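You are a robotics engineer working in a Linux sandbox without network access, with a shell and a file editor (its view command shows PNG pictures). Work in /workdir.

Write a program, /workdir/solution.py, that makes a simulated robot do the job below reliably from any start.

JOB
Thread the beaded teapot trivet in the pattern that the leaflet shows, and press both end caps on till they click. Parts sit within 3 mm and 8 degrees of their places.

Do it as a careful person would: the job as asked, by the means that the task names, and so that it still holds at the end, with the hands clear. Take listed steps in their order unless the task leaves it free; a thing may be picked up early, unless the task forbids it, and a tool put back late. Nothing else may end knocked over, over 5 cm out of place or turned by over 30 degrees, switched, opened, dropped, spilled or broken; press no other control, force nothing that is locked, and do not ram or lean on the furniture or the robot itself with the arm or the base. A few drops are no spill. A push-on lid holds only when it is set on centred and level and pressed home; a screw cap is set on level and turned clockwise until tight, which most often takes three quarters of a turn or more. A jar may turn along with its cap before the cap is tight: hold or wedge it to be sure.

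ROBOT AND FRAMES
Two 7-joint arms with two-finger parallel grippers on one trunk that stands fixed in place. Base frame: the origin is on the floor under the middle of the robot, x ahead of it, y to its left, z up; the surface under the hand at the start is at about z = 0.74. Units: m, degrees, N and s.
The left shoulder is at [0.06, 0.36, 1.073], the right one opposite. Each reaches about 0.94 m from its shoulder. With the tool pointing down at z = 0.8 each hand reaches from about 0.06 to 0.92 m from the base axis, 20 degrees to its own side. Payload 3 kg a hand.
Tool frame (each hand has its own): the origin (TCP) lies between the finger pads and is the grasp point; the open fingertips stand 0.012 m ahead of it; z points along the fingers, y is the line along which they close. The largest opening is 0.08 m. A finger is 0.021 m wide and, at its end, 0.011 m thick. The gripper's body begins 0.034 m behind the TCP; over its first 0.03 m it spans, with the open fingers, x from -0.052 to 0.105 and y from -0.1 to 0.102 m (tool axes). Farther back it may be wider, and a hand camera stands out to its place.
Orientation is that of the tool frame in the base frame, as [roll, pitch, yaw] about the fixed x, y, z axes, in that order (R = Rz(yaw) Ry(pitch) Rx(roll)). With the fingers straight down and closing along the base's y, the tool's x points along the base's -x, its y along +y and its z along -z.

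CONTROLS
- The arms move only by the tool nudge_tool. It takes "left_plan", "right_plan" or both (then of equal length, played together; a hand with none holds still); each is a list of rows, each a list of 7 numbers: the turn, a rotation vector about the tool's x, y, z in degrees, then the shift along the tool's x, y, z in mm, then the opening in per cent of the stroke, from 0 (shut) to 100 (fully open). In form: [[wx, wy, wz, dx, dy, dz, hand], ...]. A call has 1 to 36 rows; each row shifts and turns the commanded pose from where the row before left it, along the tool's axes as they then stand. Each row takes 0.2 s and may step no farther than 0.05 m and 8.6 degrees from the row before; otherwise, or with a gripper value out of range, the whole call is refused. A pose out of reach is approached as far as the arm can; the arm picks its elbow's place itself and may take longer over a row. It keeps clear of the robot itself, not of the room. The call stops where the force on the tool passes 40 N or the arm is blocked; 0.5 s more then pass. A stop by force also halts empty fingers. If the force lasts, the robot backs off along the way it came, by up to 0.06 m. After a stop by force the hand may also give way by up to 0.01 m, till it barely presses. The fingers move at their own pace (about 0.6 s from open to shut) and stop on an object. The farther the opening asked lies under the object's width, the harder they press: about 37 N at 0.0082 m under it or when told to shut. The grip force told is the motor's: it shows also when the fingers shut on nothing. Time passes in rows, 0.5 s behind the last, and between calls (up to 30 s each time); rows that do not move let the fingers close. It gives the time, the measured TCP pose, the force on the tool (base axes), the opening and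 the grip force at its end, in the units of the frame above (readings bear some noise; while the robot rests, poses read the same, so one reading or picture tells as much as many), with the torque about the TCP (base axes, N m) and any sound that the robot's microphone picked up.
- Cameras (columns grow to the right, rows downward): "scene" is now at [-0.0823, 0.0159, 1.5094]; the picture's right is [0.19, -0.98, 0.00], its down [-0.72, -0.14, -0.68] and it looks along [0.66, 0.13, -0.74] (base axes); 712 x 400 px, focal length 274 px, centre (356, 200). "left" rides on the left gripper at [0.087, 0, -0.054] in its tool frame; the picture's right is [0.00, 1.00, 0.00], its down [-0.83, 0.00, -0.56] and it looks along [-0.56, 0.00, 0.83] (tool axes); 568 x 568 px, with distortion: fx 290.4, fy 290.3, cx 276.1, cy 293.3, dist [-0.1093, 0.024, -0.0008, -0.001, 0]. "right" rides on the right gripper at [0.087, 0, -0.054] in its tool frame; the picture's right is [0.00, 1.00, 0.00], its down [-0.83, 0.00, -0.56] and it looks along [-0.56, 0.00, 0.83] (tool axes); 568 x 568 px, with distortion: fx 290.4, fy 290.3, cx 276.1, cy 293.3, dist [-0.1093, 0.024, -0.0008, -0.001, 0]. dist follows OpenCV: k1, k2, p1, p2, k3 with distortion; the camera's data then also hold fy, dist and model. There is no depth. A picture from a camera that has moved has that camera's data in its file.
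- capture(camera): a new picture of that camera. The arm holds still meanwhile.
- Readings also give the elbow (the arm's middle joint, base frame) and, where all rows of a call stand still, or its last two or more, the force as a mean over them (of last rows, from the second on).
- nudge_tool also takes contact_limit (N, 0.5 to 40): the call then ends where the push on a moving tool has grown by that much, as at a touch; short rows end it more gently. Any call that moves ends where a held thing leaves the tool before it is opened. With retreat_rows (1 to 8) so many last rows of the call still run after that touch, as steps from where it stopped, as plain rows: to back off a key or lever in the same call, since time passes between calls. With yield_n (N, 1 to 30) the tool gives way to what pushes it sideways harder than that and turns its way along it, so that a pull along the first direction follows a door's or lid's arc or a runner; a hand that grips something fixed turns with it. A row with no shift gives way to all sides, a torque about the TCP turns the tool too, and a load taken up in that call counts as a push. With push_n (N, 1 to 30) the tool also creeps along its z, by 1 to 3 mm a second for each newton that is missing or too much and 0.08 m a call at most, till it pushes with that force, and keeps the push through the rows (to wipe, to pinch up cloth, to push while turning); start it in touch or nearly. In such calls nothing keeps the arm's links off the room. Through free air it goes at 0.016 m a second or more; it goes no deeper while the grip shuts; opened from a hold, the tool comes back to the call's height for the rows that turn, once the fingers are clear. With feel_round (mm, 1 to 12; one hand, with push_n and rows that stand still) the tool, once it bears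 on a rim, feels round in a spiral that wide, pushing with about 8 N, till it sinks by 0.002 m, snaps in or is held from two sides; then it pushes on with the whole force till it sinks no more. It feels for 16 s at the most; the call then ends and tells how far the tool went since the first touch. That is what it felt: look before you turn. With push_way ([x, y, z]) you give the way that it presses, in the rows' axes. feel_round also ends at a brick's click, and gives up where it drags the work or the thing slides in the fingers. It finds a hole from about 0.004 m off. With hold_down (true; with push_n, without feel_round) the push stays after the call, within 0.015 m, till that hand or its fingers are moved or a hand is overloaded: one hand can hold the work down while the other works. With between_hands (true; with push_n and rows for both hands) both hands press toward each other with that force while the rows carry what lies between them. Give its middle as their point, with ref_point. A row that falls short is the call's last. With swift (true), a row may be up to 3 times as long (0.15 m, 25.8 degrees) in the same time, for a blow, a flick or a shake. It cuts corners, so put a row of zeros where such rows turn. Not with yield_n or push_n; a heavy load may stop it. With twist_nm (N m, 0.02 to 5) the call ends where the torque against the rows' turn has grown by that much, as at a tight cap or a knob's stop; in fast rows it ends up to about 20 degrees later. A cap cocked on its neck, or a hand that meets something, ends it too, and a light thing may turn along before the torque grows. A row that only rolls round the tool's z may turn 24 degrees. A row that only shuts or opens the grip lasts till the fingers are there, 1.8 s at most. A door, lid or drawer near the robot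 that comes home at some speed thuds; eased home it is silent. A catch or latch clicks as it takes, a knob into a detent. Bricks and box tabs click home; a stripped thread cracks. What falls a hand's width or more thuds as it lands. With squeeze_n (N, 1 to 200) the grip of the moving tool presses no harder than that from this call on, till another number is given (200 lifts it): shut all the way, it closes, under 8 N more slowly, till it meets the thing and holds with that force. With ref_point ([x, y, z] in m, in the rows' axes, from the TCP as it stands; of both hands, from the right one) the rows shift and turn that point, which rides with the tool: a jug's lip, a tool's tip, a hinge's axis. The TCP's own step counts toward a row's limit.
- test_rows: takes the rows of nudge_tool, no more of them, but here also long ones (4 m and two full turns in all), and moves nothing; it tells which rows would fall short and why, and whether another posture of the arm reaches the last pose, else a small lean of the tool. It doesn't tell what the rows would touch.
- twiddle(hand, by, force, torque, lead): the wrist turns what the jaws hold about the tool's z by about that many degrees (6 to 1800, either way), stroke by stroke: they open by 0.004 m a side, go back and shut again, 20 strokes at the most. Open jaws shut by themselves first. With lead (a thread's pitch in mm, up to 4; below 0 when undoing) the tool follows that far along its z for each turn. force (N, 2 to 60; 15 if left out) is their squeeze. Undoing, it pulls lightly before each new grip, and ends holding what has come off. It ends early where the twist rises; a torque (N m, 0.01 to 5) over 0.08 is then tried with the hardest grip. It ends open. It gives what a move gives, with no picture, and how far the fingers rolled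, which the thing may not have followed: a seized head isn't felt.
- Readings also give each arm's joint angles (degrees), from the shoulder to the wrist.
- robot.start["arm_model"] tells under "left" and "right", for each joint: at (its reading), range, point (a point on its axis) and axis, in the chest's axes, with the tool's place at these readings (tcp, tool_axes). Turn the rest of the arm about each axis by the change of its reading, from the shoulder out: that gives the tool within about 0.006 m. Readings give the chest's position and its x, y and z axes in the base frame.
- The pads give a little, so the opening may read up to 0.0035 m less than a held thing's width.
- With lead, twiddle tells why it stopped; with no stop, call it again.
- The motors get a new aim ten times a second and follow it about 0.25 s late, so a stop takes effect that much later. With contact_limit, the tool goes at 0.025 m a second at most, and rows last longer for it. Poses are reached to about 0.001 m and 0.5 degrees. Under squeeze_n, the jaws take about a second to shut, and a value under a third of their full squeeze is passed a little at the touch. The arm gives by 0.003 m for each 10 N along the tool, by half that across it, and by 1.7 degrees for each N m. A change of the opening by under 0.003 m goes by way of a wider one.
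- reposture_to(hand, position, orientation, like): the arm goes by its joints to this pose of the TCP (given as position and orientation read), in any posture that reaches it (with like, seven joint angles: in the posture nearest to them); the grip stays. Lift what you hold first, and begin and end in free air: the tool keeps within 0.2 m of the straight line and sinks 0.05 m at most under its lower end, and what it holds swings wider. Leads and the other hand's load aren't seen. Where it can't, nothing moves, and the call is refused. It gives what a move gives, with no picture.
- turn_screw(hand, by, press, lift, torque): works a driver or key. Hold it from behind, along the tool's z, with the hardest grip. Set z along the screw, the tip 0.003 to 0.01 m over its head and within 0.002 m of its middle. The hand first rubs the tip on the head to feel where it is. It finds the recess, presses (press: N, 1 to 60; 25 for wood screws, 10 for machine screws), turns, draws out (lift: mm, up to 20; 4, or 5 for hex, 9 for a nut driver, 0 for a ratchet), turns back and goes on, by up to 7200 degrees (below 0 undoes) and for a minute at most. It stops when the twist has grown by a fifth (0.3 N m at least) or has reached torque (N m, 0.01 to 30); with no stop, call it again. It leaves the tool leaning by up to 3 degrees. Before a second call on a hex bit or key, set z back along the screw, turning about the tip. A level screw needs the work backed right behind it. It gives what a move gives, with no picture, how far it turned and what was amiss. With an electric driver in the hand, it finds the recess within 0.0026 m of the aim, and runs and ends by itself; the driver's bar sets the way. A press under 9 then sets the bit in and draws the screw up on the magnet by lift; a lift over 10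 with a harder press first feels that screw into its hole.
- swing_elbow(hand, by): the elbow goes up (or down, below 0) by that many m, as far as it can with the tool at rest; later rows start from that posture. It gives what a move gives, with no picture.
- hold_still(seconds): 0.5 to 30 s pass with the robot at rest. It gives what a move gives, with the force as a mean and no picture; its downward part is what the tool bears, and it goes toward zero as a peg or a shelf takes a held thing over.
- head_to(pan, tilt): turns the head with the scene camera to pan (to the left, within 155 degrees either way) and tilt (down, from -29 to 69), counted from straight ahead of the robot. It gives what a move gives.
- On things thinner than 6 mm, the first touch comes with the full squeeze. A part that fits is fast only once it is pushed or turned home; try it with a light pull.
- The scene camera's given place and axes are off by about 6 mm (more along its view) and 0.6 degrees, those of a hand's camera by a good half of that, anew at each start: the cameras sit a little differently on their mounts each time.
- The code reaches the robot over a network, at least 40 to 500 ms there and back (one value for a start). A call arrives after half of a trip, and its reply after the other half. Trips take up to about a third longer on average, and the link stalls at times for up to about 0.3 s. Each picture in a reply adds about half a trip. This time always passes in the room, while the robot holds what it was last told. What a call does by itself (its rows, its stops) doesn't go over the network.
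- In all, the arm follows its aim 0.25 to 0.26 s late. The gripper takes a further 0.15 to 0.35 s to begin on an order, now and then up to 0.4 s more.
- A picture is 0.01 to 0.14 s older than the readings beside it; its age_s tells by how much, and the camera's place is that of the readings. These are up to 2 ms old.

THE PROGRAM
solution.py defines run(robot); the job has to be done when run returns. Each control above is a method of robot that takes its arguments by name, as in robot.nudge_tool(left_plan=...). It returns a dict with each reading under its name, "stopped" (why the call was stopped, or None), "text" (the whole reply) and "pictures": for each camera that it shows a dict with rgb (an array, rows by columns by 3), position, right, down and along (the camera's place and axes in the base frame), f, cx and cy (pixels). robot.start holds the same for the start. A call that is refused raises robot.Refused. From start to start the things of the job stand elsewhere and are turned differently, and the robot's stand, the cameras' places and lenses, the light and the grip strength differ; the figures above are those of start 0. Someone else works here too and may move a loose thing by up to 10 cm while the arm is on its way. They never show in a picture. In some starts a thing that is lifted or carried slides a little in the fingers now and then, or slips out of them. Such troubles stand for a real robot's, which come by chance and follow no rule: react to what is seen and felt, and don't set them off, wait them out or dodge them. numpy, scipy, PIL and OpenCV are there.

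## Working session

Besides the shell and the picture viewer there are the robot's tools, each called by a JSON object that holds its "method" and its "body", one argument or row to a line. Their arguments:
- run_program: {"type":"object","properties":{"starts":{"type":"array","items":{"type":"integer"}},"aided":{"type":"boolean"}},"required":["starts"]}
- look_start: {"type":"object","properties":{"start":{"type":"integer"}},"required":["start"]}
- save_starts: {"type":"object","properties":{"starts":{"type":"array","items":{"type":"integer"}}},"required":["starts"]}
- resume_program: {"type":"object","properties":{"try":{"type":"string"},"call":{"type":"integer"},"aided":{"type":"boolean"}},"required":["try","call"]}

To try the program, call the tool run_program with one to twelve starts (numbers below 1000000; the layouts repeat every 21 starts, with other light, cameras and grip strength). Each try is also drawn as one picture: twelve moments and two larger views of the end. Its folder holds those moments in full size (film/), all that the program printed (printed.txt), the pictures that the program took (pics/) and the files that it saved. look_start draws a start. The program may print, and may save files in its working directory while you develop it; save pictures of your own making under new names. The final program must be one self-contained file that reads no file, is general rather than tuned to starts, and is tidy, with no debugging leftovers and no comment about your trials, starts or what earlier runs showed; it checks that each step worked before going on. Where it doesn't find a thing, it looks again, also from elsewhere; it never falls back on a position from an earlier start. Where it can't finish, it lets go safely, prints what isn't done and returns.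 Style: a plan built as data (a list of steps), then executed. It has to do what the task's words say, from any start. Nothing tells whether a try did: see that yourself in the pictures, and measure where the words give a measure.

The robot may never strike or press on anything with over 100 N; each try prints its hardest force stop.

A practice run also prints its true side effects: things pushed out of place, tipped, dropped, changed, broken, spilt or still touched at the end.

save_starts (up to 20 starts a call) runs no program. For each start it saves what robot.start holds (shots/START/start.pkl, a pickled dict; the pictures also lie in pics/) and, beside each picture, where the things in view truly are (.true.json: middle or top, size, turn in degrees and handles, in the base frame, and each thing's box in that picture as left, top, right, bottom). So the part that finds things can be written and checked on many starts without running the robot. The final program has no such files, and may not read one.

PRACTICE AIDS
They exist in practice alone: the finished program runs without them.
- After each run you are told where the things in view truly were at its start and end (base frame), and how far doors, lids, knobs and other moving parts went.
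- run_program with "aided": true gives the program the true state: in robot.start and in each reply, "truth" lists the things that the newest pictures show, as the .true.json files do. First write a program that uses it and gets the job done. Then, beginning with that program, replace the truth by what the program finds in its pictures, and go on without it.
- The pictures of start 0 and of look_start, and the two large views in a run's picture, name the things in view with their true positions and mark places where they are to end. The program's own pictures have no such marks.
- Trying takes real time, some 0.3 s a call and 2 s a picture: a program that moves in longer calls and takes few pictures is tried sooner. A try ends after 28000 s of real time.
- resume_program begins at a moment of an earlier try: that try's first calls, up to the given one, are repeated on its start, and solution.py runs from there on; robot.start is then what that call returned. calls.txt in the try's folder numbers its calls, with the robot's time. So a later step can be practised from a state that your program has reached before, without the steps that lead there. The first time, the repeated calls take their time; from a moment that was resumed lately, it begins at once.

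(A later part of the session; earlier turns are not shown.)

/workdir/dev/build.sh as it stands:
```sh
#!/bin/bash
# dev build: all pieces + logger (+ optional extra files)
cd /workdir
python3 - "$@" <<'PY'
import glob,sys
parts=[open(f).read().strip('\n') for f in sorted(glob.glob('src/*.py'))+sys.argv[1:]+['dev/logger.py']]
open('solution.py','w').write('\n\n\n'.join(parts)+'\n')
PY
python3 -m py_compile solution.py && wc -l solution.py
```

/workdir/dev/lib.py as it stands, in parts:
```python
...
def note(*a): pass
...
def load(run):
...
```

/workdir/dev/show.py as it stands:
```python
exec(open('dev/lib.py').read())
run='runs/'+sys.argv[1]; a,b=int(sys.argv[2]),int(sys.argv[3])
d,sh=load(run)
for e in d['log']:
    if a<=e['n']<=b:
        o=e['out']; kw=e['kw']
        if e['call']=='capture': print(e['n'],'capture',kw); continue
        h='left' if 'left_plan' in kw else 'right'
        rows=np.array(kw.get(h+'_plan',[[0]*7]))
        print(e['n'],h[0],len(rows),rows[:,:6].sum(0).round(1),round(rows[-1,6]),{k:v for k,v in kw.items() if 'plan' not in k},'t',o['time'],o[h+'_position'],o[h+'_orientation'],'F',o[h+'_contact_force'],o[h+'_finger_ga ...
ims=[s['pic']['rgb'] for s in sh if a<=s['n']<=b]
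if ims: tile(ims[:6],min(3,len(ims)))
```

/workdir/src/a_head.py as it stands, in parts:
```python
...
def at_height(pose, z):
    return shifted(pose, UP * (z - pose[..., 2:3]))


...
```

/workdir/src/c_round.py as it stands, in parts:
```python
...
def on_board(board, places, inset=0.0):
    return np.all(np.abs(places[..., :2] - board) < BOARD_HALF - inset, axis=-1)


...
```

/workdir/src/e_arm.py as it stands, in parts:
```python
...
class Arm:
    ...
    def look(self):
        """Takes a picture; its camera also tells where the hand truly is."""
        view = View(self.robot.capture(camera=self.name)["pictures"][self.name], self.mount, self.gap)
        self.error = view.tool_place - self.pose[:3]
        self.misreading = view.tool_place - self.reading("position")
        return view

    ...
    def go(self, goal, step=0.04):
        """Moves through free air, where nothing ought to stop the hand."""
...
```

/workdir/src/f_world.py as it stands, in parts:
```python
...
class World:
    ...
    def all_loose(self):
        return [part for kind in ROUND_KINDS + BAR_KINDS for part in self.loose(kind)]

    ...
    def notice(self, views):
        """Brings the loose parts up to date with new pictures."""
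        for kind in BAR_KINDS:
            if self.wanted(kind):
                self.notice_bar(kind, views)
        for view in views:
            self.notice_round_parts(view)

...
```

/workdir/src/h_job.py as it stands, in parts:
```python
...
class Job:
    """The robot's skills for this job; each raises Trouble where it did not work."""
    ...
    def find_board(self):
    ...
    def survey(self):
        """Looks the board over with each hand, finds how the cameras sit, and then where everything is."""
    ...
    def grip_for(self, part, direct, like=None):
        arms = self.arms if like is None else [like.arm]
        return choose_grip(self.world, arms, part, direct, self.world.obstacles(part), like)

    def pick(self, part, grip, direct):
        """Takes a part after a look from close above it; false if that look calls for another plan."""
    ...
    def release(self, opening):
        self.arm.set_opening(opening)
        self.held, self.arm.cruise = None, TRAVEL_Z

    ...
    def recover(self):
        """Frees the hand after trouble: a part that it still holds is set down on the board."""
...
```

```bash
cd /workdir; mkdir -p dev/x; cat > dev/x/droptest.py <<'EOF'
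def run(robot):
    job = Job(robot)
    job.find_board(); job.survey()
    w = job.world
    heights = [0.005, 0.012, 0.026, 0.026, 0.04, 0.04, 0.07, 0.07, 0.11, 0.11, 0.16, 0.16]
    for h in heights:
        try:
            parts = [p for p in w.all_loose() if p.kind.shape == 'bead' and p.is_upright and not getattr(p, 'used', 0) and on_board(w.board, p.centre, 0.05)]
            grips = [(g, p) for p in parts if (g := job.grip_for(p, True))]
            g, p = min(grips, key=lambda gp: gp[0].cost + 10 * abs(gp[1].centre[0] - w.board[0] - 0.05))
            p.used = 1
            if not job.pick(p, g, True): continue
            arm = job.arm
            start = p.centre.copy()
            arm.go(at_height(arm.pose, 0.768 + h), 0.012)
            held = arm.gap
            job.release(0.04)
            r = robot.hold_still(seconds=3)
            arm.go(at_height(arm.pose, 0.95))
            pic = robot.capture(camera='scene')
            ts = [t for t in pic['truth'] if p.kind.name.split()[0] in t['name']]
            note('DROP', h, p.kind.name, start, held, [(t['name'], np.round(t['centre'], 3)) for t in ts])
            print('DROP', h, p.kind.name, np.round(start, 3), held, [np.round(t['centre'], 3).tolist() for t in ts])
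            w.notice([job.look()])
        except Trouble as e:
            print('T', e); job.recover()
EOF
dev/build.sh dev/x/droptest.py; python3 - <<'EOF'
import pickle
d=pickle.load(open('/workdir/runs/015_start0/log.pkl','rb'))
for t in d['start']['truth']: print(t)
EOF
```

```text
1743 solution.py
{'name': 'large red bead', 'centre': [0.803, -0.02, 0.763], 'size': [0.025, 0.025, 0.022], 'yaw': 3.0, 'tilt': 0, 'foot_top_z': [0.752, 0.774]}
{'name': 'large cream bead', 'centre': [0.822, -0.098, 0.763], 'size': [0.025, 0.025, 0.022], 'yaw': 24.0, 'tilt': 0, 'foot_top_z': [0.752, 0.774]}
{'name': 'large cream bead', 'centre': [0.725, -0.019, 0.763], 'size': [0.025, 0.025, 0.022], 'yaw': 94.0, 'tilt': 0, 'foot_top_z': [0.752, 0.774]}
{'name': 'large red bead', 'centre': [0.55, 0.198, 0.763], 'size': [0.025, 0.025, 0.022], 'yaw': -131.0, 'tilt': 0, 'foot_top_z': [0.752, 0.774]}
{'name': 'large black bead', 'centre': [0.549, -0.025, 0.763], 'size': [0.025, 0.025, 0.022], 'yaw': -174.0, 'tilt': 0, 'foot_top_z': [0.752, 0.774]}
{'name': 'large green bead', 'centre': [0.547, 0.121, 0.763], 'size': [0.025, 0.025, 0.022], 'yaw': 129.0, 'tilt': 0, 'foot_top_z': [0.752, 0.774]}
{'name': 'large green bead', 'centre': [0.702, -0.077, 0.763], 'size': [0.025, 0.025, 0.022], 'yaw': 80.0, 'tilt': 0, 'foot_top_z': [0.752, 0.774]}
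{'name': 'large black bead', 'centre': [0.552, -0.157, 0.763], 'size': [0.025, 0.025, 0.022], 'yaw': -24.0, 'tilt': 0, 'foot_top_z': [0.752, 0.774]}
{'name': 'large black bead', 'centre': [0.654, 0.459, 0.763], 'size': [0.025, 0.025, 0.022], 'yaw': 112.0, 'tilt': 0, 'foot_top_z': [0.752, 0.774]}
{'name': 'large green bead', 'centre': [0.857, 0.312, 0.763], 'size': [0.025, 0.025, 0.022], 'yaw': -44.0, 'tilt': 0, 'foot_top_z': [0.752, 0.774]}
{'name': 'large green bead', 'centre': [0.626, 0.509, 0.763], 'size': [0.025, 0.025, 0.022], 'yaw': 163.0, 'tilt': 0, 'foot_top_z': [0.752, 0.774]}
{'name': 'large black bead', 'centre': [0.673, 0.387, 0.763], 'size': [0.025, 0.025, 0.022], 'yaw': 71.0, 'tilt': 0, 'foot_top_z': [0.752, 0.774]}
{'name': 'large red bead', 'centre': [0.552, -0.074, 0.763], 'size': [0.025, 0.025, 0.022], 'yaw': -139.0, 'tilt': 2, 'foot_top_z': [0.752, 0.775]}
{'name': 'large cream bead', 'centre': [0.522, 0.265, 0.763], 'size': [0.025, 0.025, 0.022], 'yaw': -96.0, 'tilt': 0, 'foot_top_z': [0.752, 0.774]}
{'name': 'large cream bead', 'centre': [0.551, 0.393, 0.763], 'size': [0.025, 0.025, 0.022], 'yaw': 155.0, 'tilt': 0, 'foot_top_z': [0.752, 0.774]}
{'name': 'large red bead', 'centre': [0.759, -0.114, 0.763], 'size': [0.025, 0.025, 0.022], 'yaw': 21.0, 'tilt': 0, 'foot_top_z': [0.752, 0.774]}
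```

{"method": "run_program", "body": {
  "starts": [0,13],
  "aided": true
}}

```text
start 0: the program ran to its end; ended at 369 s after 179 calls; force stops 0; side effects: none; picture: runs/016_start0/film.png
truly, at the start (base frame, m): large red bead middle [0.803, -0.02, 0.763], turned 3.0 degrees; large cream bead middle [0.822, -0.098, 0.763], turned 24.0 degrees; large cream bead middle [0.725, -0.019, 0.763], turned 94.0 degrees; large red bead middle [0.55, 0.198, 0.763], turned -131.0 degrees; large black bead middle [0.549, -0.025, 0.763], turned -174.0 degrees; large green bead middle [0.547, 0.121, 0.763], turned 129.0 degrees; large green bead middle [0.702, -0.077, 0.763], turned 80.0 degrees; large black bead middle [0.552, -0.157, 0.763], turned -24.0 degrees; large black bead middle [0.654, 0.459, 0.763], turned 112.0 degrees; large green bead middle [0.857, 0.312, 0.763], turned -44.0 degrees; large green bead middle [0.626, 0.509, 0.763], turned 163.0 degrees; large black bead middle [0.673, 0.387, 0.763], turned 71.0 degrees; large red bead middle [0.552, -0.074, 0.763], turned -139.0 degrees; large cream bead middle [0.522, 0.265, 0.763], turned -96.0 degrees; large cream bead middle [0.551, 0.393, 0.763], turned 155.0 degrees; large red bead middle [0.759, -0.114, 0.763], turned 21.0 degrees
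truly, at the end (base frame, m): large red bead middle [0.803, -0.02, 0.763], turned 3.0 degrees; large cream bead middle [0.822, -0.098, 0.763], turned 24.0 degrees; large cream bead middle [0.798, 0.028, 0.763], turned 89.0 degrees; large red bead middle [0.55, 0.198, 0.763], turned -131.0 degrees; large black bead middle [0.549, -0.025, 0.763], turned -174.0 degrees; large green bead middle [0.547, 0.121, 0.763], turned 129.0 degrees; large green bead middle [0.702, -0.077, 0.763], turned 80.0 degrees; large black bead middle [0.552, -0.157, 0.763], turned -24.0 degrees; large black bead middle [0.654, 0.459, 0.763], turned 112.0 degrees; large red bead middle [0.552, -0.074, 0.763], turned -139.0 degrees; large cream bead middle [0.522, 0.265, 0.763], turned -96.0 degrees; large cream bead middle [0.551, 0.393, 0.763], turned 155.0 degrees; large red bead middle [0.759, -0.114, 0.763], turned 21.0 degrees; thin pale bar middle [0.704, 0.184, 0.757], turned -90.0 degrees; wooden end cap middle [0.641, -0.195, 0.761], turned -71.0 degrees; yellow rope middle [0.898, -0.015, 0.747]
DROP 0.005 cream bead [ 0.726 -0.019  0.763] 0.0233 [[0.822, -0.098, 0.763], [0.726, -0.02, 0.763], [0.522, 0.265, 0.763], [0.551, 0.393, 0.763]]
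DROP 0.012 cream bead [ 0.726 -0.019  0.763] 0.0236 [[0.822, -0.098, 0.763], [0.726, -0.019, 0.763], [0.522, 0.265, 0.763], [0.551, 0.393, 0.763]]
DROP 0.026 cream bead [ 0.726 -0.018  0.763] 0.0232 [[0.822, -0.098, 0.763], [0.726, -0.019, 0.763], [0.522, 0.265, 0.763], [0.551, 0.393, 0.763]]
DROP 0.026 cream bead [ 0.726 -0.018  0.763] 0.0232 [[0.822, -0.098, 0.763], [0.724, -0.018, 0.763], [0.522, 0.265, 0.763], [0.551, 0.393, 0.763]]
DROP 0.04 cream bead [ 0.725 -0.017  0.764] 0.023 [[0.822, -0.098, 0.763], [0.724, -0.017, 0.763], [0.522, 0.265, 0.763], [0.551, 0.393, 0.763]]
DROP 0.04 cream bead [ 0.724 -0.016  0.764] 0.0232 [[0.822, -0.098, 0.763], [0.726, -0.016, 0.763], [0.522, 0.265, 0.763], [0.551, 0.393, 0.763]]
DROP 0.07 cream bead [ 0.727 -0.016  0.763] 0.0232 [[0.822, -0.098, 0.763], [0.726, -0.016, 0.763], [0.522, 0.265, 0.763], [0.551, 0.393, 0.763]]
DROP 0.07 cream bead [ 0.726 -0.015  0.763] 0.0232 [[0.822, -0.098, 0.763], [0.726, -0.016, 0.763], [0.522, 0.265, 0.763], [0.551, 0.393, 0.763]]
DROP 0.11 cream bead [ 0.727 -0.015  0.764] 0.0232 [[0.822, -0.098, 0.763], [0.727, -0.014, 0.763], [0.522, 0.265, 0.763], [0.551, 0.393, 0.763]]
DROP 0.11 cream bead [ 0.728 -0.013  0.764] 0.0228 [[0.822, -0.098, 0.763], [0.727, -0.015, 0.763], [0.522, 0.265, 0.763], [0.551, 0.393, 0.763]]
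DROP 0.16 green bead [ 0.702 -0.076  0.763] 0.0231 [[0.547, 0.121, 0.763], [0.702, -0.077, 0.763], [0.857, 0.312, 0.763], [0.626, 0.509, 0.763]]
calls 179 pics 49 real s 283 cpu 46

start 13: the program ran to its end; ended at 430 s after 179 calls; force stops 0; side effects: none; picture: runs/016_start13/film.png
truly, at the start (base frame, m): large red bead middle [0.595, -0.156, 0.763], turned -18.0 degrees; large cream bead middle [0.591, 0.123, 0.763], turned -155.0 degrees; large cream bead middle [0.844, 0.037, 0.763], turned 150.0 degrees; large red bead middle [0.648, 0.512, 0.763], turned 141.0 degrees; large black bead middle [0.653, -0.163, 0.763], turned -21.0 degrees; large green bead middle [0.613, 0.442, 0.763], turned -122.0 degrees; large green bead middle [0.529, -0.017, 0.763], turned -10.0 degrees; large black bead middle [0.712, 0.116, 0.763], turned 164.0 degrees; large black bead middle [0.524, 0.346, 0.763], turned 140.0 degrees; large green bead middle [0.571, 0.258, 0.763], turned -104.0 degrees; large green bead middle [0.616, 0.312, 0.763], turned 28.0 degrees; large black bead middle [0.694, 0.315, 0.763], turned 127.0 degrees; large red bead middle [0.546, 0.032, 0.763], turned 107.0 degrees; large cream bead middle [0.539, 0.576, 0.763], turned -2.0 degrees; large cream bead middle [0.863, 0.2, 0.763], turned 4.0 degrees; large red bead middle [0.794, 0.015, 0.763], turned -67.0 degrees
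truly, at the end (base frame, m): large red bead middle [0.595, -0.156, 0.763], turned -18.0 degrees; large cream bead middle [0.591, 0.123, 0.763], turned -155.0 degrees; large cream bead middle [0.844, 0.037, 0.763], turned 150.0 degrees; large red bead middle [0.648, 0.512, 0.763], turned 141.0 degrees; large black bead middle [0.653, -0.163, 0.763], turned -21.0 degrees; large green bead middle [0.613, 0.442, 0.763], turned -122.0 degrees; large green bead middle [0.529, -0.017, 0.763], turned -10.0 degrees; large black bead middle [0.711, 0.118, 0.763], turned 166.0 degrees; large black bead middle [0.524, 0.346, 0.763], turned 140.0 degrees; large green bead middle [0.571, 0.258, 0.763], turned -104.0 degrees; large green bead middle [0.616, 0.312, 0.763], turned 28.0 degrees; large black bead middle [0.713, 0.27, 0.763], turned 122.0 degrees; large red bead middle [0.546, 0.032, 0.763], turned 107.0 degrees; large cream bead middle [0.539, 0.576, 0.763], turned -2.0 degrees; large cream bead middle [0.863, 0.2, 0.763], turned 4.0 degrees; large red bead middle [0.794, 0.015, 0.763], turned -67.0 degrees
DROP 0.005 black bead [0.694 0.315 0.763] 0.0227 [[0.653, -0.163, 0.763], [0.712, 0.116, 0.763], [0.524, 0.346, 0.763], [0.694, 0.316, 0.763]]
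DROP 0.012 black bead [0.694 0.315 0.763] 0.0228 [[0.653, -0.163, 0.763], [0.712, 0.116, 0.763], [0.524, 0.346, 0.763], [0.694, 0.316, 0.763]]
DROP 0.026 black bead [0.694 0.315 0.763] 0.0225 [[0.653, -0.163, 0.763], [0.712, 0.116, 0.763], [0.524, 0.346, 0.763], [0.695, 0.317, 0.763]]
DROP 0.026 black bead [0.695 0.316 0.763] 0.023 [[0.653, -0.163, 0.763], [0.712, 0.116, 0.763], [0.524, 0.346, 0.763], [0.694, 0.316, 0.763]]
DROP 0.04 black bead [0.695 0.316 0.763] 0.0231 [[0.653, -0.163, 0.763], [0.712, 0.116, 0.763], [0.524, 0.346, 0.763], [0.695, 0.317, 0.763]]
DROP 0.04 black bead [0.694 0.316 0.763] 0.0234 [[0.653, -0.163, 0.763], [0.712, 0.116, 0.763], [0.524, 0.346, 0.763], [0.695, 0.318, 0.763]]
DROP 0.07 black bead [0.695 0.317 0.763] 0.0228 [[0.653, -0.163, 0.763], [0.712, 0.116, 0.763], [0.524, 0.346, 0.763], [0.694, 0.318, 0.763]]
DROP 0.07 black bead [0.694 0.317 0.763] 0.0231 [[0.653, -0.163, 0.763], [0.712, 0.116, 0.763], [0.524, 0.346, 0.763], [0.694, 0.319, 0.763]]
DROP 0.11 black bead [0.712 0.116 0.763] 0.0223 [[0.653, -0.163, 0.763], [0.711, 0.115, 0.763], [0.524, 0.346, 0.763], [0.713, 0.27, 0.763]]
DROP 0.16 black bead [0.711 0.114 0.763] 0.0225 [[0.653, -0.163, 0.763], [0.711, 0.117, 0.763], [0.524, 0.346, 0.763], [0.713, 0.27, 0.763]]
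DROP 0.16 black bead [0.711 0.116 0.763] 0.0231 [[0.653, -0.163, 0.763], [0.711, 0.118, 0.763], [0.524, 0.346, 0.763], [0.713, 0.27, 0.763]]
calls 179 pics 49 real s 311 cpu 50
```

```bash
cd /workdir; python3 dev/show.py 015_start2 386 392; cat > dev/x/replay.py <<'EOF'
SQ, DZ, H = 200, 0.0, 'left'
def run(robot):
    def go(rows, **kw):
        r = robot.nudge_tool(**{H + '_plan': rows}, **kw)
        print(r['time'], r[H + '_position'], r[H + '_finger_gap'], r[H + '_gripper_force'], r['stopped'], [l for l in r['text'].split('\n') if 'heard' in l])
        return r
    if DZ: go([[0, 0, 0, 0, 0, DZ, 48]])
    go([[0, 0, 0, 0, 0, 0, 0]] * 2, squeeze_n=SQ)
    go([[0, 0, 0, 0, 0, -d, 0] for d in (10.2, 10.2, 10.2, 10.2, 10.1, 6, 2.4, 0.7)])
    go([[0, 0, 0, 0, 0, -d, 0] for d in (27.7, 27.7, 27.7, 15, 6, 1.8)])
    for _ in range(4):
        r = robot.hold_still(seconds=1)
        pic = robot.capture(camera='scene')
        print(pic['time'] if 'time' in pic else '', r[H + '_finger_gap'], [t['centre'] + [t.get('tilt')] for t in pic['truth'] if 'green' in t['name']])
EOF
cp dev/x/replay.py solution.py
```

```text
386 l 8 [ 3.9 15.  29.7 -0.5  0.8  0.1] 48 {} t 829.1 [0.5957, -0.1655, 0.9354] [-180.0, 0.1, 89.9] F [-0.6, -0.4, -0.5] 0.0382  []
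387 l 6 [  0.    0.    0.    0.    0.  106.8] 48 {} t 830.9 [0.5961, -0.1645, 0.8278] [-179.9, 0.1, 89.9] F [0.5, 0.5, 1.2] 0.0382  []
388 capture {'camera': 'left'}
389 l 1 [ 0.   0.   0.  -0.4 -0.4  0. ] 48 {} t 832.5 [0.5951, -0.1648, 0.8282] [-180.0, 0.2, 89.9] F [0.3, -0.2, -0.6] 0.0382  []
390 l 15 [ 0.  0.  0.  0.  0. 59.] 48 {'contact_limit': 4} t 836.2 [0.5941, -0.1654, 0.7692] [-180.0, 0.2, 89.9] F [0.5, 0.5, -0.3] 0.0382  []
391 l 2 [0. 0. 0. 0. 0. 0.] 0 {} t 837.6 [0.5941, -0.1654, 0.7692] [-179.9, 0.2, 89.9] F [0.6, -0.4, -0.6] 0.0227  []
392 l 8 [  0.   0.   0.   0.   0. -60.] 0 {} t 839.9 [0.5949, -0.1655, 0.8282] [-180.0, 0.2, 89.9] F [-0.8, 1.1, -0.6] 0.0227  []
```

{"method": "resume_program", "body": {
  "try": "015_start2",
  "call": 390,
  "aided": true
}}

```text
start 2: the program ran to its end; ended at 847 s after 11 calls; force stops 0; side effects: tv bead0 on the floor; picture: runs/017_start2/film.png
truly, at the start (base frame, m): large red bead middle [0.577, -0.172, 0.763], turned -63.0 degrees; large cream bead middle [0.527, 0.092, 0.763], turned -89.0 degrees; large cream bead middle [0.756, 0.025, 0.763], turned 140.0 degrees; large red bead middle [0.728, 0.422, 0.763], turned 23.0 degrees; large black bead middle [0.689, -0.174, 0.763], turned -160.0 degrees; large green bead middle [0.789, 0.423, 0.763], turned -15.0 degrees; large green bead middle [0.721, -0.125, 0.763], turned -18.0 degrees; large black bead middle [0.558, -0.086, 0.763], turned 84.0 degrees; large black bead middle [0.662, 0.485, 0.763], turned 16.0 degrees; large green bead middle [0.668, 0.315, 0.763], turned 85.0 degrees; large green bead middle [0.702, 0.223, 0.763], turned 125.0 degrees; large black bead middle [0.65, 0.271, 0.763], turned -25.0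 degrees; large red bead middle [0.795, -0.07, 0.763], turned 93.0 degrees; large cream bead middle [0.528, 0.336, 0.763], turned -96.0 degrees; large cream bead middle [0.735, 0.279, 0.763], turned 157.0 degrees; large red bead middle [0.61, -0.09, 0.763], turned -83.0 degrees
truly, at the end (base frame, m): large red bead middle [0.307, 0.579, 0.011], turned 6.0 degrees; large cream bead middle [0.527, 0.092, 0.763], turned -89.0 degrees; large cream bead middle [0.656, 0.137, 0.779], turned 140.0 degrees; large red bead middle [0.656, 0.209, 0.779], turned 12.0 degrees; large black bead middle [0.689, -0.174, 0.763], turned -160.0 degrees; large green bead middle [0.789, 0.423, 0.763], turned -15.0 degrees; large green bead middle [0.721, -0.125, 0.763], turned -18.0 degrees; large black bead middle [0.558, -0.086, 0.763], turned 84.0 degrees; large black bead middle [0.662, 0.485, 0.763], turned 16.0 degrees; large green bead middle [0.656, 0.14, 0.882], turned 140.0 degrees; large green bead middle [0.656, 0.173, 0.801], turned 126.0 degrees; large black bead middle [0.655, 0.209, 0.801], turned 7.0 degrees; large red bead middle [0.655, 0.1, 0.779], turned 93.0 degrees; large cream bead middle [0.528, 0.336, 0.763], turned -96.0 degrees; large cream bead middle [0.655, 0.172, 0.779], turned 157.0 degrees; large red bead middle [0.879, 0.318, 0.752], turned 114.0 degrees
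835.4 [0.587, -0.2245, 0.8022] 0.0001 34.4 None []
837.6 [0.5884, -0.225, 0.8609] 0.0001 35.2 None []
839.5 [0.589, -0.2266, 0.9676] 0.0001 34.7 None []
 0.0001 [[0.789, 0.423, 0.763, 0], [0.721, -0.125, 0.763, 0], [0.656, 0.14, 0.882, 26], [0.656, 0.173, 0.801, 0]]
 0.0001 [[0.789, 0.423, 0.763, 0], [0.721, -0.125, 0.763, 0], [0.656, 0.14, 0.882, 26], [0.656, 0.173, 0.801, 0]]
 0.0001 [[0.789, 0.423, 0.763, 0], [0.721, -0.125, 0.763, 0], [0.656, 0.14, 0.882, 26], [0.656, 0.173, 0.801, 0]]
 0.0001 [[0.789, 0.423, 0.763, 0], [0.721, -0.125, 0.763, 0], [0.656, 0.14, 0.882, 26], [0.656, 0.173, 0.801, 0]]
```

```bash
cd /workdir; sed -n 36,44p runs/015_start9/calls.txt | cut -c1-160; grep -n "pick" runs/015_start9/notes.txt | head -2; cat > dev/x/replay.py <<'EOF'
SQ, DZ, H = 200, 0.0, 'right'
def run(robot):
    def go(rows, **kw):
        r = robot.nudge_tool(**{H + '_plan': rows}, **kw)
        print(r['time'], r[H + '_position'], r[H + '_finger_gap'], r[H + '_gripper_force'], r['stopped'], [l for l in r['text'].split('\n') if 'heard' in l])
        return r
    if DZ: go([[0, 0, 0, 0, 0, DZ, 48]])
    go([[0, 0, 0, 0, 0, 0, 0]] * 2, squeeze_n=SQ)
    go([[0, 0, 0, -0.14 * d, 0, -d, 0] for d in (11.4,) * 7 + (6, 2.4, 0.7)])
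    go([[0, 0, 0, -0.14 * d, 0, -d, 0] for d in (27, 27, 15, 6, 1.8)])
    go([[0, 0, 0, 20.5 * d, -5 * d, -2.9 * d, 0] for d in (0.6, 0.3, 0.1)])
    go([[0, 0, 0, -20.5 * d, 5 * d, 2.9 * d, 0] for d in (0.6, 0.3, 0.1)])
    for _ in range(3):
        r = robot.hold_still(seconds=1)
        pic = robot.capture(camera='scene')
        print(r[H + '_finger_gap'], [t['centre'] + [t.get('tilt')] for t in pic['truth'] if t.get('tilt', 0) > 5 and 'bead' in t['name']])
EOF
cp dev/x/replay.py solution.py
```

```text
36 102.0 s capture
37 104.0 s nudge_tool
38 108.9 s nudge_tool
39 110.8 s nudge_tool
40 113.5 s nudge_tool
41 115.6 s nudge_tool
42 116.9 s nudge_tool
43 117.8 s nudge_tool
44 122.7 s nudge_tool
26:[36] pick red bead [0.5526 0.1991 0.763 ] right [ 0.5519  0.1991  0.7679 -0.     -8.      0.    ] 0.038400000000000004 -1.07 0.09 err [ 1.576  -0.9502  0.3316]
32:[113] pick black bead [0.6126 0.2621 0.7626] left [  0.6126   0.2628   0.7676 -90.      -8.       0.    ] 0.038400000000000004 -1.34 0.09 err [1.8447 0.3605 2.1233]
```

{"method": "resume_program", "body": {
  "try": "015_start9",
  "call": 38,
  "aided": true
}}

```text
start 9: the program ran to its end; ended at 122 s after 11 calls; force stops 0; side effects: none; picture: runs/018_start9/film.png
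truly, at the start (base frame, m): large red bead middle [0.598, -0.161, 0.763], turned 66.0 degrees; large cream bead middle [0.494, -0.217, 0.763], turned 116.0 degrees; large cream bead middle [0.634, 0.007, 0.763], turned -17.0 degrees; large red bead middle [0.552, 0.199, 0.763], turned 5.0 degrees; large black bead middle [0.494, 0.13, 0.763], turned 147.0 degrees; large green bead middle [0.627, 0.446, 0.763], turned -101.0 degrees; large green bead middle [0.624, 0.05, 0.763], turned 84.0 degrees; large black bead middle [0.542, 0.069, 0.763], turned -13.0 degrees; large black bead middle [0.589, 0.308, 0.763], turned 12.0 degrees; large green bead middle [0.461, 0.391, 0.763], turned 25.0 degrees; large green bead middle [0.585, 0.521, 0.763], turned -42.0 degrees; large black bead middle [0.612, 0.262, 0.763], turned -45.0 degrees; large red bead middle [0.805, -0.013, 0.763], turned -22.0 degrees; large cream bead middle [0.519, 0.485, 0.763], turned 116.0 degrees; large cream bead middle [0.562, 0.363, 0.763], turned 6.0 degrees; large red bead middle [0.696, -0.026, 0.763], turned -49.0 degrees
truly, at the end (base frame, m): large red bead middle [0.598, -0.161, 0.763], turned 66.0 degrees; large cream bead middle [0.494, -0.217, 0.763], turned 116.0 degrees; large cream bead middle [0.634, 0.007, 0.763], turned -17.0 degrees; large red bead middle [0.513, 0.166, 0.764], turned -128.0 degrees; large black bead middle [0.492, 0.128, 0.763], turned 150.0 degrees; large green bead middle [0.627, 0.446, 0.763], turned -101.0 degrees; large green bead middle [0.624, 0.05, 0.763], turned 84.0 degrees; large black bead middle [0.542, 0.069, 0.763], turned -13.0 degrees; large black bead middle [0.589, 0.308, 0.763], turned 12.0 degrees; large green bead middle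 [0.461, 0.391, 0.763], turned 25.0 degrees; large green bead middle [0.585, 0.521, 0.763], turned -42.0 degrees; large black bead middle [0.612, 0.262, 0.763], turned -45.0 degrees; large red bead middle [0.805, -0.013, 0.763], turned -22.0 degrees; large cream bead middle [0.519, 0.485, 0.763], turned 116.0 degrees; large cream bead middle [0.562, 0.363, 0.763], turned 6.0 degrees; large red bead middle [0.696, -0.026, 0.763], turned -49.0 degrees
109.5 [0.551, 0.1994, 0.769] 0.0229 40.2 None []
112.2 [0.5498, 0.2002, 0.8589] 0.0229 40.0 None []
113.9 [0.5498, 0.1995, 0.936] 0.0229 39.4 None []
115.2 [0.5298, 0.1941, 0.9357] 0.0 28.5 None ['heard: thud']
116.1 [0.5298, 0.1942, 0.9355] 0.0 28.0 stopped in row 1 (right hand): the held thing left the tool; the commanded pose is now the measured one []
0.0 [[0.513, 0.166, 0.764, 82]]
0.0 [[0.513, 0.166, 0.764, 82]]
0.0 [[0.513, 0.166, 0.764, 82]]
```

```bash
cd /workdir; sed -i 's/^SQ, DZ, H = .*/SQ, DZ, H = 3, 0.0, "right"/' dev/x/replay.py; cp dev/x/replay.py solution.py
```

```text
(no output)
```

{"method": "resume_program", "body": {
  "try": "015_start9",
  "call": 38,
  "aided": true
}}

```text
start 9: the program ran to its end; ended at 125 s after 11 calls; force stops 0; side effects: tv bead3 is still touched; picture: runs/019_start9/film.png
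truly, at the start (base frame, m): large red bead middle [0.598, -0.161, 0.763], turned 66.0 degrees; large cream bead middle [0.494, -0.217, 0.763], turned 116.0 degrees; large cream bead middle [0.634, 0.007, 0.763], turned -17.0 degrees; large red bead middle [0.552, 0.199, 0.763], turned 5.0 degrees; large black bead middle [0.494, 0.13, 0.763], turned 147.0 degrees; large green bead middle [0.627, 0.446, 0.763], turned -101.0 degrees; large green bead middle [0.624, 0.05, 0.763], turned 84.0 degrees; large black bead middle [0.542, 0.069, 0.763], turned -13.0 degrees; large black bead middle [0.589, 0.308, 0.763], turned 12.0 degrees; large green bead middle [0.461, 0.391, 0.763], turned 25.0 degrees; large green bead middle [0.585, 0.521, 0.763], turned -42.0 degrees; large black bead middle [0.612, 0.262, 0.763], turned -45.0 degrees; large red bead middle [0.805, -0.013, 0.763], turned -22.0 degrees; large cream bead middle [0.519, 0.485, 0.763], turned 116.0 degrees; large cream bead middle [0.562, 0.363, 0.763], turned 6.0 degrees; large red bead middle [0.696, -0.026, 0.763], turned -49.0 degrees
truly, at the end (base frame, m): large red bead middle [0.598, -0.161, 0.763], turned 66.0 degrees; large cream bead middle [0.494, -0.217, 0.763], turned 116.0 degrees; large cream bead middle [0.634, 0.007, 0.763], turned -17.0 degrees; large red bead middle [0.551, 0.2, 0.93], turned 4.0 degrees; large black bead middle [0.494, 0.13, 0.763], turned 147.0 degrees; large green bead middle [0.627, 0.446, 0.763], turned -101.0 degrees; large green bead middle [0.624, 0.05, 0.763], turned 84.0 degrees; large black bead middle [0.542, 0.069, 0.763], turned -13.0 degrees; large black bead middle [0.589, 0.308, 0.763], turned 12.0 degrees; large green bead middle [0.461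, 0.391, 0.763], turned 25.0 degrees; large green bead middle [0.585, 0.521, 0.763], turned -42.0 degrees; large black bead middle [0.612, 0.262, 0.763], turned -45.0 degrees; large red bead middle [0.805, -0.013, 0.763], turned -22.0 degrees; large cream bead middle [0.519, 0.485, 0.763], turned 116.0 degrees; large cream bead middle [0.562, 0.363, 0.763], turned 6.0 degrees; large red bead middle [0.696, -0.026, 0.763], turned -49.0 degrees
112.0 [0.551, 0.1994, 0.7691] 0.0239 5.1 None []
114.7 [0.5498, 0.1998, 0.8591] 0.0239 4.9 None []
116.4 [0.5503, 0.1993, 0.936] 0.0239 4.3 None []
117.7 [0.5298, 0.1945, 0.936] 0.0239 4.4 None []
119.0 [0.5506, 0.2003, 0.9358] 0.0239 5.0 None []
0.0239 []
0.0239 []
0.0239 []
```

```bash
cd /workdir; sed -i 's/^SQ, DZ, H = .*/SQ, DZ, H = 200, 3.0, "right"/' dev/x/replay.py; cp dev/x/replay.py solution.py
```

```text
(no output)
```

{"method": "resume_program", "body": {
  "try": "015_start9",
  "call": 38,
  "aided": true
}}

```text
start 9: the program ran to its end; ended at 124 s after 12 calls; force stops 0; side effects: tv bead3 is still touched; picture: runs/020_start9/film.png
truly, at the start (base frame, m): large red bead middle [0.598, -0.161, 0.763], turned 66.0 degrees; large cream bead middle [0.494, -0.217, 0.763], turned 116.0 degrees; large cream bead middle [0.634, 0.007, 0.763], turned -17.0 degrees; large red bead middle [0.552, 0.199, 0.763], turned 5.0 degrees; large black bead middle [0.494, 0.13, 0.763], turned 147.0 degrees; large green bead middle [0.627, 0.446, 0.763], turned -101.0 degrees; large green bead middle [0.624, 0.05, 0.763], turned 84.0 degrees; large black bead middle [0.542, 0.069, 0.763], turned -13.0 degrees; large black bead middle [0.589, 0.308, 0.763], turned 12.0 degrees; large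 green bead middle [0.461, 0.391, 0.763], turned 25.0 degrees; large green bead middle [0.585, 0.521, 0.763], turned -42.0 degrees; large black bead middle [0.612, 0.262, 0.763], turned -45.0 degrees; large red bead middle [0.805, -0.013, 0.763], turned -22.0 degrees; large cream bead middle [0.519, 0.485, 0.763], turned 116.0 degrees; large cream bead middle [0.562, 0.363, 0.763], turned 6.0 degrees; large red bead middle [0.696, -0.026, 0.763], turned -49.0 degrees
truly, at the end (base frame, m): large red bead middle [0.598, -0.161, 0.763], turned 66.0 degrees; large cream bead middle [0.494, -0.217, 0.763], turned 116.0 degrees; large cream bead middle [0.634, 0.007, 0.763], turned -17.0 degrees; large red bead middle [0.55, 0.199, 0.931], turned 5.0 degrees; large black bead middle [0.494, 0.13, 0.763], turned 147.0 degrees; large green bead middle [0.627, 0.446, 0.763], turned -101.0 degrees; large green bead middle [0.624, 0.05, 0.763], turned 84.0 degrees; large black bead middle [0.542, 0.069, 0.763], turned -13.0 degrees; large black bead middle [0.589, 0.308, 0.763], turned 12.0 degrees; large green bead middle [0.461, 0.391, 0.763], turned 25.0 degrees; large green bead middle [0.585, 0.521, 0.763], turned -42.0 degrees; large black bead middle [0.612, 0.262, 0.763], turned -45.0 degrees; large red bead middle [0.805, -0.013, 0.763], turned -22.0 degrees; large cream bead middle [0.519, 0.485, 0.763], turned 116.0 degrees; large cream bead middle [0.562, 0.363, 0.763], turned 6.0 degrees; large red bead middle [0.696, -0.026, 0.763], turned -49.0 degrees
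108.7 [0.551, 0.1995, 0.766] 0.0381 0.0 None []
110.4 [0.552, 0.1996, 0.7661] 0.0232 40.0 None []
113.1 [0.5502, 0.1987, 0.8561] 0.0232 39.6 None []
114.8 [0.5501, 0.1998, 0.9332] 0.0232 39.7 None []
116.2 [0.5298, 0.1951, 0.9328] 0.0232 40.2 None []
117.5 [0.5498, 0.1994, 0.934] 0.0232 40.3 None []
0.0232 []
0.0232 []
0.0232 []
```

```bash
cd /workdir; grep -n "TROUBLE\|pick thick\|spot" runs/015_start19/notes.txt | tail -32 | cut -c1-190; N=$(grep "did not get there" runs/015_start19/notes.txt | head -1 | sed 's/\[\([0-9]*\)\].*/\1/'); python3 dev/show.py 015_start19 $((N-10)) $((N+3)) | cut -c1-330
```

```text
28:[40] spot [ 0.728  -0.0839  0.7678 90.     -8.      0.    ] 0.12
33:[56] spot [  0.7284  -0.0083   0.7664 150.      -8.       0.    ] 0.06
95:[189] TROUBLE the black bead has moved in the fingers
96:[189] spot [ 0.728  -0.0828  0.7687 90.      0.      0.    ] 0.22
108:[220] spot [ 0.533   0.1794  0.7669 90.      8.      0.    ] 1.01
137:[288] spot [  0.7723  -0.0984   0.7674  30.     -15.       0.    ] 0.16
150:[321] spot [  0.7728   0.1724   0.7684 -60.      -8.       0.    ] 0.15
179:[387] spot [  0.7721   0.1125   0.7682 -30.      -8.       0.    ] 0.14
197:[432] pick thick dark bar [ 0.7903 -0.1684  0.7595] right [ 0.7903 -0.1684  0.7655  8.5663  0.      0.    ] 0.034 -1.25 0.06 err [-2.6911 -1.473  -0.3277]
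199:[440] TROUBLE the right hand did not get there
200:[440] spot [ 0.728  -0.128   0.7666 90.      0.      0.    ] 0.31
202:[451] pick thick dark bar [ 0.731  -0.1237  0.7597] right [ 0.731  -0.1237  0.7657 90.0559  0.      0.    ] 0.034 -1.5 0.06 err [-1.4153 -0.608  -0.0144]
204:[459] TROUBLE the right hand did not get there
205:[459] spot [ 0.728  -0.1272  0.7662 90.      0.      0.    ] 0.3
207:[470] pick thick dark bar [ 0.7293 -0.1279  0.7599] right [ 0.7293 -0.1279  0.7659 89.8114  0.      0.    ] 0.034 -1.5 0.06 err [-1.1238  0.636  -0.1321]
209:[478] TROUBLE the right hand did not get there
210:[478] spot [ 0.728  -0.1284  0.7662 90.      0.      0.    ] 0.29
212:[489] pick thick dark bar [ 0.7284 -0.1275  0.7598] right [ 0.7284 -0.1275  0.7658 89.7907  0.      0.    ] 0.034 -1.5 0.06 err [-0.9806 -0.1231  0.1923]
214:[497] TROUBLE the right hand did not get there
215:[497] spot [ 0.773  -0.1125  0.7661 90.      0.      0.    ] 0.32
217:[508] pick thick dark bar [ 0.7738 -0.1113  0.7598] right [ 0.7738 -0.1113  0.7658 89.7091  0.      0.    ] 0.034 -1.5 0.06 err [-0.9231  0.2319  0.5134]
219:[516] TROUBLE the right hand did not get there
220:[516] spot [ 0.773  -0.1124  0.7662 90.      0.      0.    ] 0.23
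222:[527] pick thick dark bar [ 0.7734 -0.1111  0.7598] right [ 0.7734 -0.1111  0.7658 89.7294  0.      0.    ] 0.034 -1.5 0.06 err [-1.229   0.6547  0.6778]
224:[531] TROUBLE the right hand was stopped: stopped in row 8 (right hand): the held thing left the tool; the commanded pose is now the measured one
226:[547] pick thick dark bar [ 0.7732 -0.1114  0.7598] right [ 0.7732 -0.1114  0.7658 89.7619  0.      0.    ] 0.034 -1.5 0.06 err [-1.2268  0.712   0.6364]
228:[555] TROUBLE the right hand did not get there
229:[555] spot [ 0.773  -0.1127  0.7649 90.      0.      0.    ] 0.24
231:[566] pick thick dark bar [ 0.7744 -0.1113  0.7599] right [ 0.7744 -0.1113  0.7659 89.8205  0.      0.    ] 0.034 -1.5 0.06 err [-0.4312  1.1735  0.5279]
233:[574] TROUBLE the right hand did not get there
234:[574] spot [ 0.773  -0.1128  0.7656 90.      0.      0.    ] 0.24
430 r 15 [   0.     0.    -8.6 -407.5  243.5  105. ] 43 {} t 968.0 [0.7885, -0.1694, 0.9351] [-179.6, -0.2, -171.5] F [0.2, 1.0, -0.8] 0.0338  []
431 r 6 [  0.   0.   0.   0.  -0. 109.] 43 {} t 970.0 [0.7873, -0.1702, 0.8258] [-179.6, -0.3, -171.5] F [-0.3, 0.1, 0.4] 0.0338  []
432 capture {'camera': 'right'}
433 r 3 [ 0.   0.   0.1 -3.2  1.1  0. ] 43 {} t 972.3 [0.7899, -0.1689, 0.8261] [-179.6, -0.3, -171.5] F [-0.3, -0.2, 0.1] 0.0338  []
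434 r 15 [ 0.   0.   0.   0.   0.  60.2] 43 {'contact_limit': 4} t 976.1 [0.7903, -0.1686, 0.766] [-179.6, -0.3, -171.5] F [0.6, 1.2, 0.4] 0.0338  []
435 r 2 [0. 0. 0. 0. 0. 0.] 0 {} t 977.6 [0.7903, -0.1687, 0.7662] [-179.6, -0.3, -171.5] F [0.2, -0.2, 0.9] 0.019  []
436 r 8 [  0.   0.   0.   0.   0. -60.] 0 {} t 980.0 [0.79, -0.1684, 0.8262] [-179.6, -0.3, -171.5] F [-0.4, 0.1, -0.1] 0.019  []
437 r 8 [   0.     0.     0.     0.     0.  -149.2] 0 {} t 982.4 [0.7907, -0.1675, 0.9753] [-179.6, -0.3, -171.5] F [-0.9, -0.4, -0.5] 0.0187  []
438 r 14 [  0.    0.  -81.6 -58.3 232.8   0. ] 0 {} t 985.2 [0.6845, -0.0007, 0.9745] [-179.8, -0.1, -109.8] F [0.3, 0.1, 0.4] 0.0187  ['right hand out of reach, approached as far as the arm can: row 10 (row 10: joint 1 at its end (1 is at the shoulder); short by 0.023 m and 7.0 degrees)']
439 r 5 [ -0.2  -0.1 -20.  -47.5  41.6  -0.7] 0 {} t 986.1 [0.684, 0.0004, 0.9744] [-179.8, 0.0, -109.3] F [-0.8, 0.8, 0.6] 0.0187  ['right hand out of reach, approached as far as the arm can: row 1 (row 1: joint 1 at its end (1 is at the shoulder); short by 0.022 m and 7.0 degrees)']
440 r 5 [ -0.2  -0.  -19.5 -46.8  40.6  -0.7] 0 {} t 987.1 [0.6829, 0.0008, 0.9745] [-179.8, 0.0, -108.8] F [-0.1, -0.2, -0.1] 0.0187  ['right hand out of reach, approached as far as the arm can: row 1 (row 1: joint 1 at its end (1 is at the shoulder); short by 0.021 m and 6.0 degrees)']
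441 r 6 [ -0.2  -0.  -18.8 116.6 -69.6  -0.4] 0 {} t 989.4 [0.7284, -0.1277, 0.9755] [179.9, 0.0, -89.9] F [0.6, 0.4, -1.0] 0.0187  []
442 r 6 [  0.    0.    0.    0.    0.  108.4] 0 {} t 991.3 [0.7286, -0.1263, 0.8665] [-180.0, 0.0, -89.9] F [0.6, 0.1, 0.6] 0.0187  []
443 r 20 [ 0.   0.   0.  -1.5 -2.7 87.7] 0 {'contact_limit': 6} t 996.1 [0.7315, -0.1246, 0.7798] [179.9, 0.0, -89.9] F [-0.3, 0.1, 0.7] 0.0187  []
```

```bash
cd /workdir; python3 - <<'EOF'
exec(open('dev/lib.py').read())
d=pickle.load(open('runs/015_start19/log.pkl','rb'))
am=d['start']['arm_model']
for s in ('left','right'):
    print(s, {k:np.round(v,3).tolist() for k,v in am[s].items() if k in('range','at')})
last=None
for e in d['log']:
    o=e['out']
    if 'right_joint angles' in o and e['call']=='nudge_tool' and 'right_plan' in e['kw'] and (395<e['n']<446 ):
        print(e['n'],o['right_position'],o['right_orientation'],o['right_joint angles'],o['right_elbow'])
# joint extremes in all runs
for run in sorted(glob.glob('runs/015*')):
    d=pickle.load(open(run+'/log.pkl','rb'))
    for s in ('left','right'):
        J=np.array([e['out'][s+'_joint angles'] for e in d['log'] if s+'_joint angles' in e['out']])
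        print(run,s,J.min(0),J.max(0))
    for e in d['log']:
        for l in e['out'].get('text','').split('\n'):
            if 'out of reach' in l and e['n']<445: print('   ',e['n'],l[:170])
EOF
```

```text
left {'at': [7.39, 8.0, 4.73, 118.53, -0.82, 53.49, 12.58], 'range': [[-164.0, 164.0], [-99.0, 99.0], [-164.0, 164.0], [6.0, 174.0], [-164.0, 164.0], [-33.0, 179.0], [-209.0, 119.0]]}
right {'at': [10.75, 0.83, 4.5, 126.67, -0.09, 52.49, 15.28], 'range': [[-164.0, 164.0], [-99.0, 99.0], [-164.0, 164.0], [6.0, 174.0], [-164.0, 164.0], [-33.0, 179.0], [-209.0, 119.0]]}
430 [0.7885, -0.1694, 0.9351] [-179.6, -0.2, -171.5] [162.8, -59.8, -125.3, 67.3, -47.3, 75.0, 25.7] [0.3645, -0.3838, 1.1928]
431 [0.7873, -0.1702, 0.8258] [-179.6, -0.3, -171.5] [162.7, -69.4, -126.6, 68.1, -54.9, 67.7, 28.3] [0.3807, -0.39, 1.14]
433 [0.7899, -0.1689, 0.8261] [-179.6, -0.3, -171.5] [163.3, -69.8, -126.6, 67.0, -54.8, 68.1, 28.0] [0.3793, -0.3856, 1.1364]
434 [0.7903, -0.1686, 0.766] [-179.6, -0.3, -171.5] [164.4, -76.8, -126.8, 63.8, -59.6, 65.5, 28.4] [0.387, -0.3827, 1.0968]
435 [0.7903, -0.1687, 0.7662] [-179.6, -0.3, -171.5] [164.4, -76.8, -126.8, 63.8, -59.6, 65.5, 28.4] [0.387, -0.3827, 1.0968]
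436 [0.79, -0.1684, 0.8262] [-179.6, -0.3, -171.5] [162.2, -71.5, -123.7, 66.7, -57.9, 69.5, 28.7] [0.3815, -0.3937, 1.1277]
437 [0.7907, -0.1675, 0.9753] [-179.6, -0.3, -171.5] [161.4, -61.9, -116.9, 63.2, -52.9, 82.1, 26.5] [0.3614, -0.3824, 1.189]
438 [0.6845, -0.0007, 0.9745] [-179.8, -0.1, -109.8] [163.7, -76.9, -90.4, 76.0, -77.4, 92.8, -10.3] [0.3766, -0.365, 1.1436]
439 [0.684, 0.0004, 0.9744] [-179.8, 0.0, -109.3] [163.8, -76.8, -90.4, 76.0, -77.3, 92.8, -10.7] [0.3766, -0.365, 1.1436]
440 [0.6829, 0.0008, 0.9745] [-179.8, 0.0, -108.8] [163.7, -76.8, -90.4, 76.2, -77.3, 92.8, -11.0] [0.3766, -0.365, 1.1436]
441 [0.7284, -0.1277, 0.9755] [179.9, 0.0, -89.9] [150.3, -77.6, -88.7, 80.0, -77.9, 93.4, -39.3] [0.3688, -0.442, 1.1428]
442 [0.7286, -0.1263, 0.8665] [-180.0, 0.0, -89.9] [149.9, -84.5, -95.4, 82.6, -83.8, 85.4, -38.1] [0.3744, -0.4485, 1.0982]
443 [0.7315, -0.1246, 0.7798] [179.9, 0.0, -89.9] [152.5, -87.7, -103.7, 79.7, -85.1, 77.0, -38.8] [0.3759, -0.4375, 1.0695]
444 [0.7321, -0.1247, 0.769] [-180.0, -0.1, -89.9] [153.5, -86.1, -106.9, 79.1, -82.7, 74.3, -39.1] [0.378, -0.4291, 1.0715]
445 [0.7321, -0.1248, 0.769] [-180.0, -0.1, -89.9] [153.5, -86.1, -106.9, 79.1, -82.7, 74.3, -39.1] [0.378, -0.4291, 1.0715]
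runs/015_start0 left [ -23.1  -35.1  -10.4   52.5  -39.2   15.3 -166. ] [ 33.9  72.2  31.5 156.1  10.   77.   61.8]
runs/015_start0 right [  -1.9  -35.3  -16.5   52.7  -20.7   35.4 -130.2] [ 33.2  69.6  30.6 156.3   8.7  89.2  79.2]
runs/015_start13 left [ -27.9  -34.2  -10.5   45.5  -31.1   13.8 -164.8] [ 43.6  73.6  37.  156.1  18.   76.6  57.6]
runs/015_start13 right [  -2.5  -34.7  -10.9   50.7  -23.    58.3 -126.4] [ 34.3  53.   32.6 156.1   7.7  88.2  83.1]
runs/015_start19 left [ -22.1  -41.2  -36.    53.   -25.5   17.4 -151.8] [ 46.8  70.1  27.1 156.2  25.6  77.2  70.3]
runs/015_start19 right [  -9.8  -90.2 -126.8   50.4  -97.6   19.8 -138.9] [164.4  74.6  29.3 156.2  41.3  95.  113.6]
    438 right hand out of reach, approached as far as the arm can: row 10 (row 10: joint 1 at its end (1 is at the shoulder); short by 0.023 m and 7.0 degrees)
    439 right hand out of reach, approached as far as the arm can: row 1 (row 1: joint 1 at its end (1 is at the shoulder); short by 0.022 m and 7.0 degrees)
    440 right hand out of reach, approached as far as the arm can: row 1 (row 1: joint 1 at its end (1 is at the shoulder); short by 0.021 m and 6.0 degrees)
runs/015_start2 left [ -57.5  -36.5  -18.9   46.9  -40.7   20.8 -170.4] [ 39.2  69.1  60.8 156.2  51.5  90.1  62.7]
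runs/015_start2 right [ -56.1  -37.2  -12.8   48.8  -52.5    0.9 -154. ] [ 32.9  69.1  70.6 156.3  21.5 100.9  96.6]
runs/015_start7 left [ -11.1  -80.1 -127.7   52.2  -79.7   12.6 -189.2] [159.4  68.9  32.8 156.   75.1 103.5  73.4]
runs/015_start7 right [ -17.3  -34.2  -15.8   54.   -23.6   17.2 -141.9] [ 32.3  69.6  24.5 155.8   7.7  75.   72.3]
runs/015_start9 left [-141.6  -45.1  -36.6   48.8  -62.5    8.7 -186.4] [ 55.6  72.3 132.3 156.2  85.6  97.5  97.8]
runs/015_start9 right [-138.5  -67.    11.7   48.5  -59.3   36.3 -156.5] [ 27.1  68.  141.9 156.2  59.2  96.9 100.3]
```

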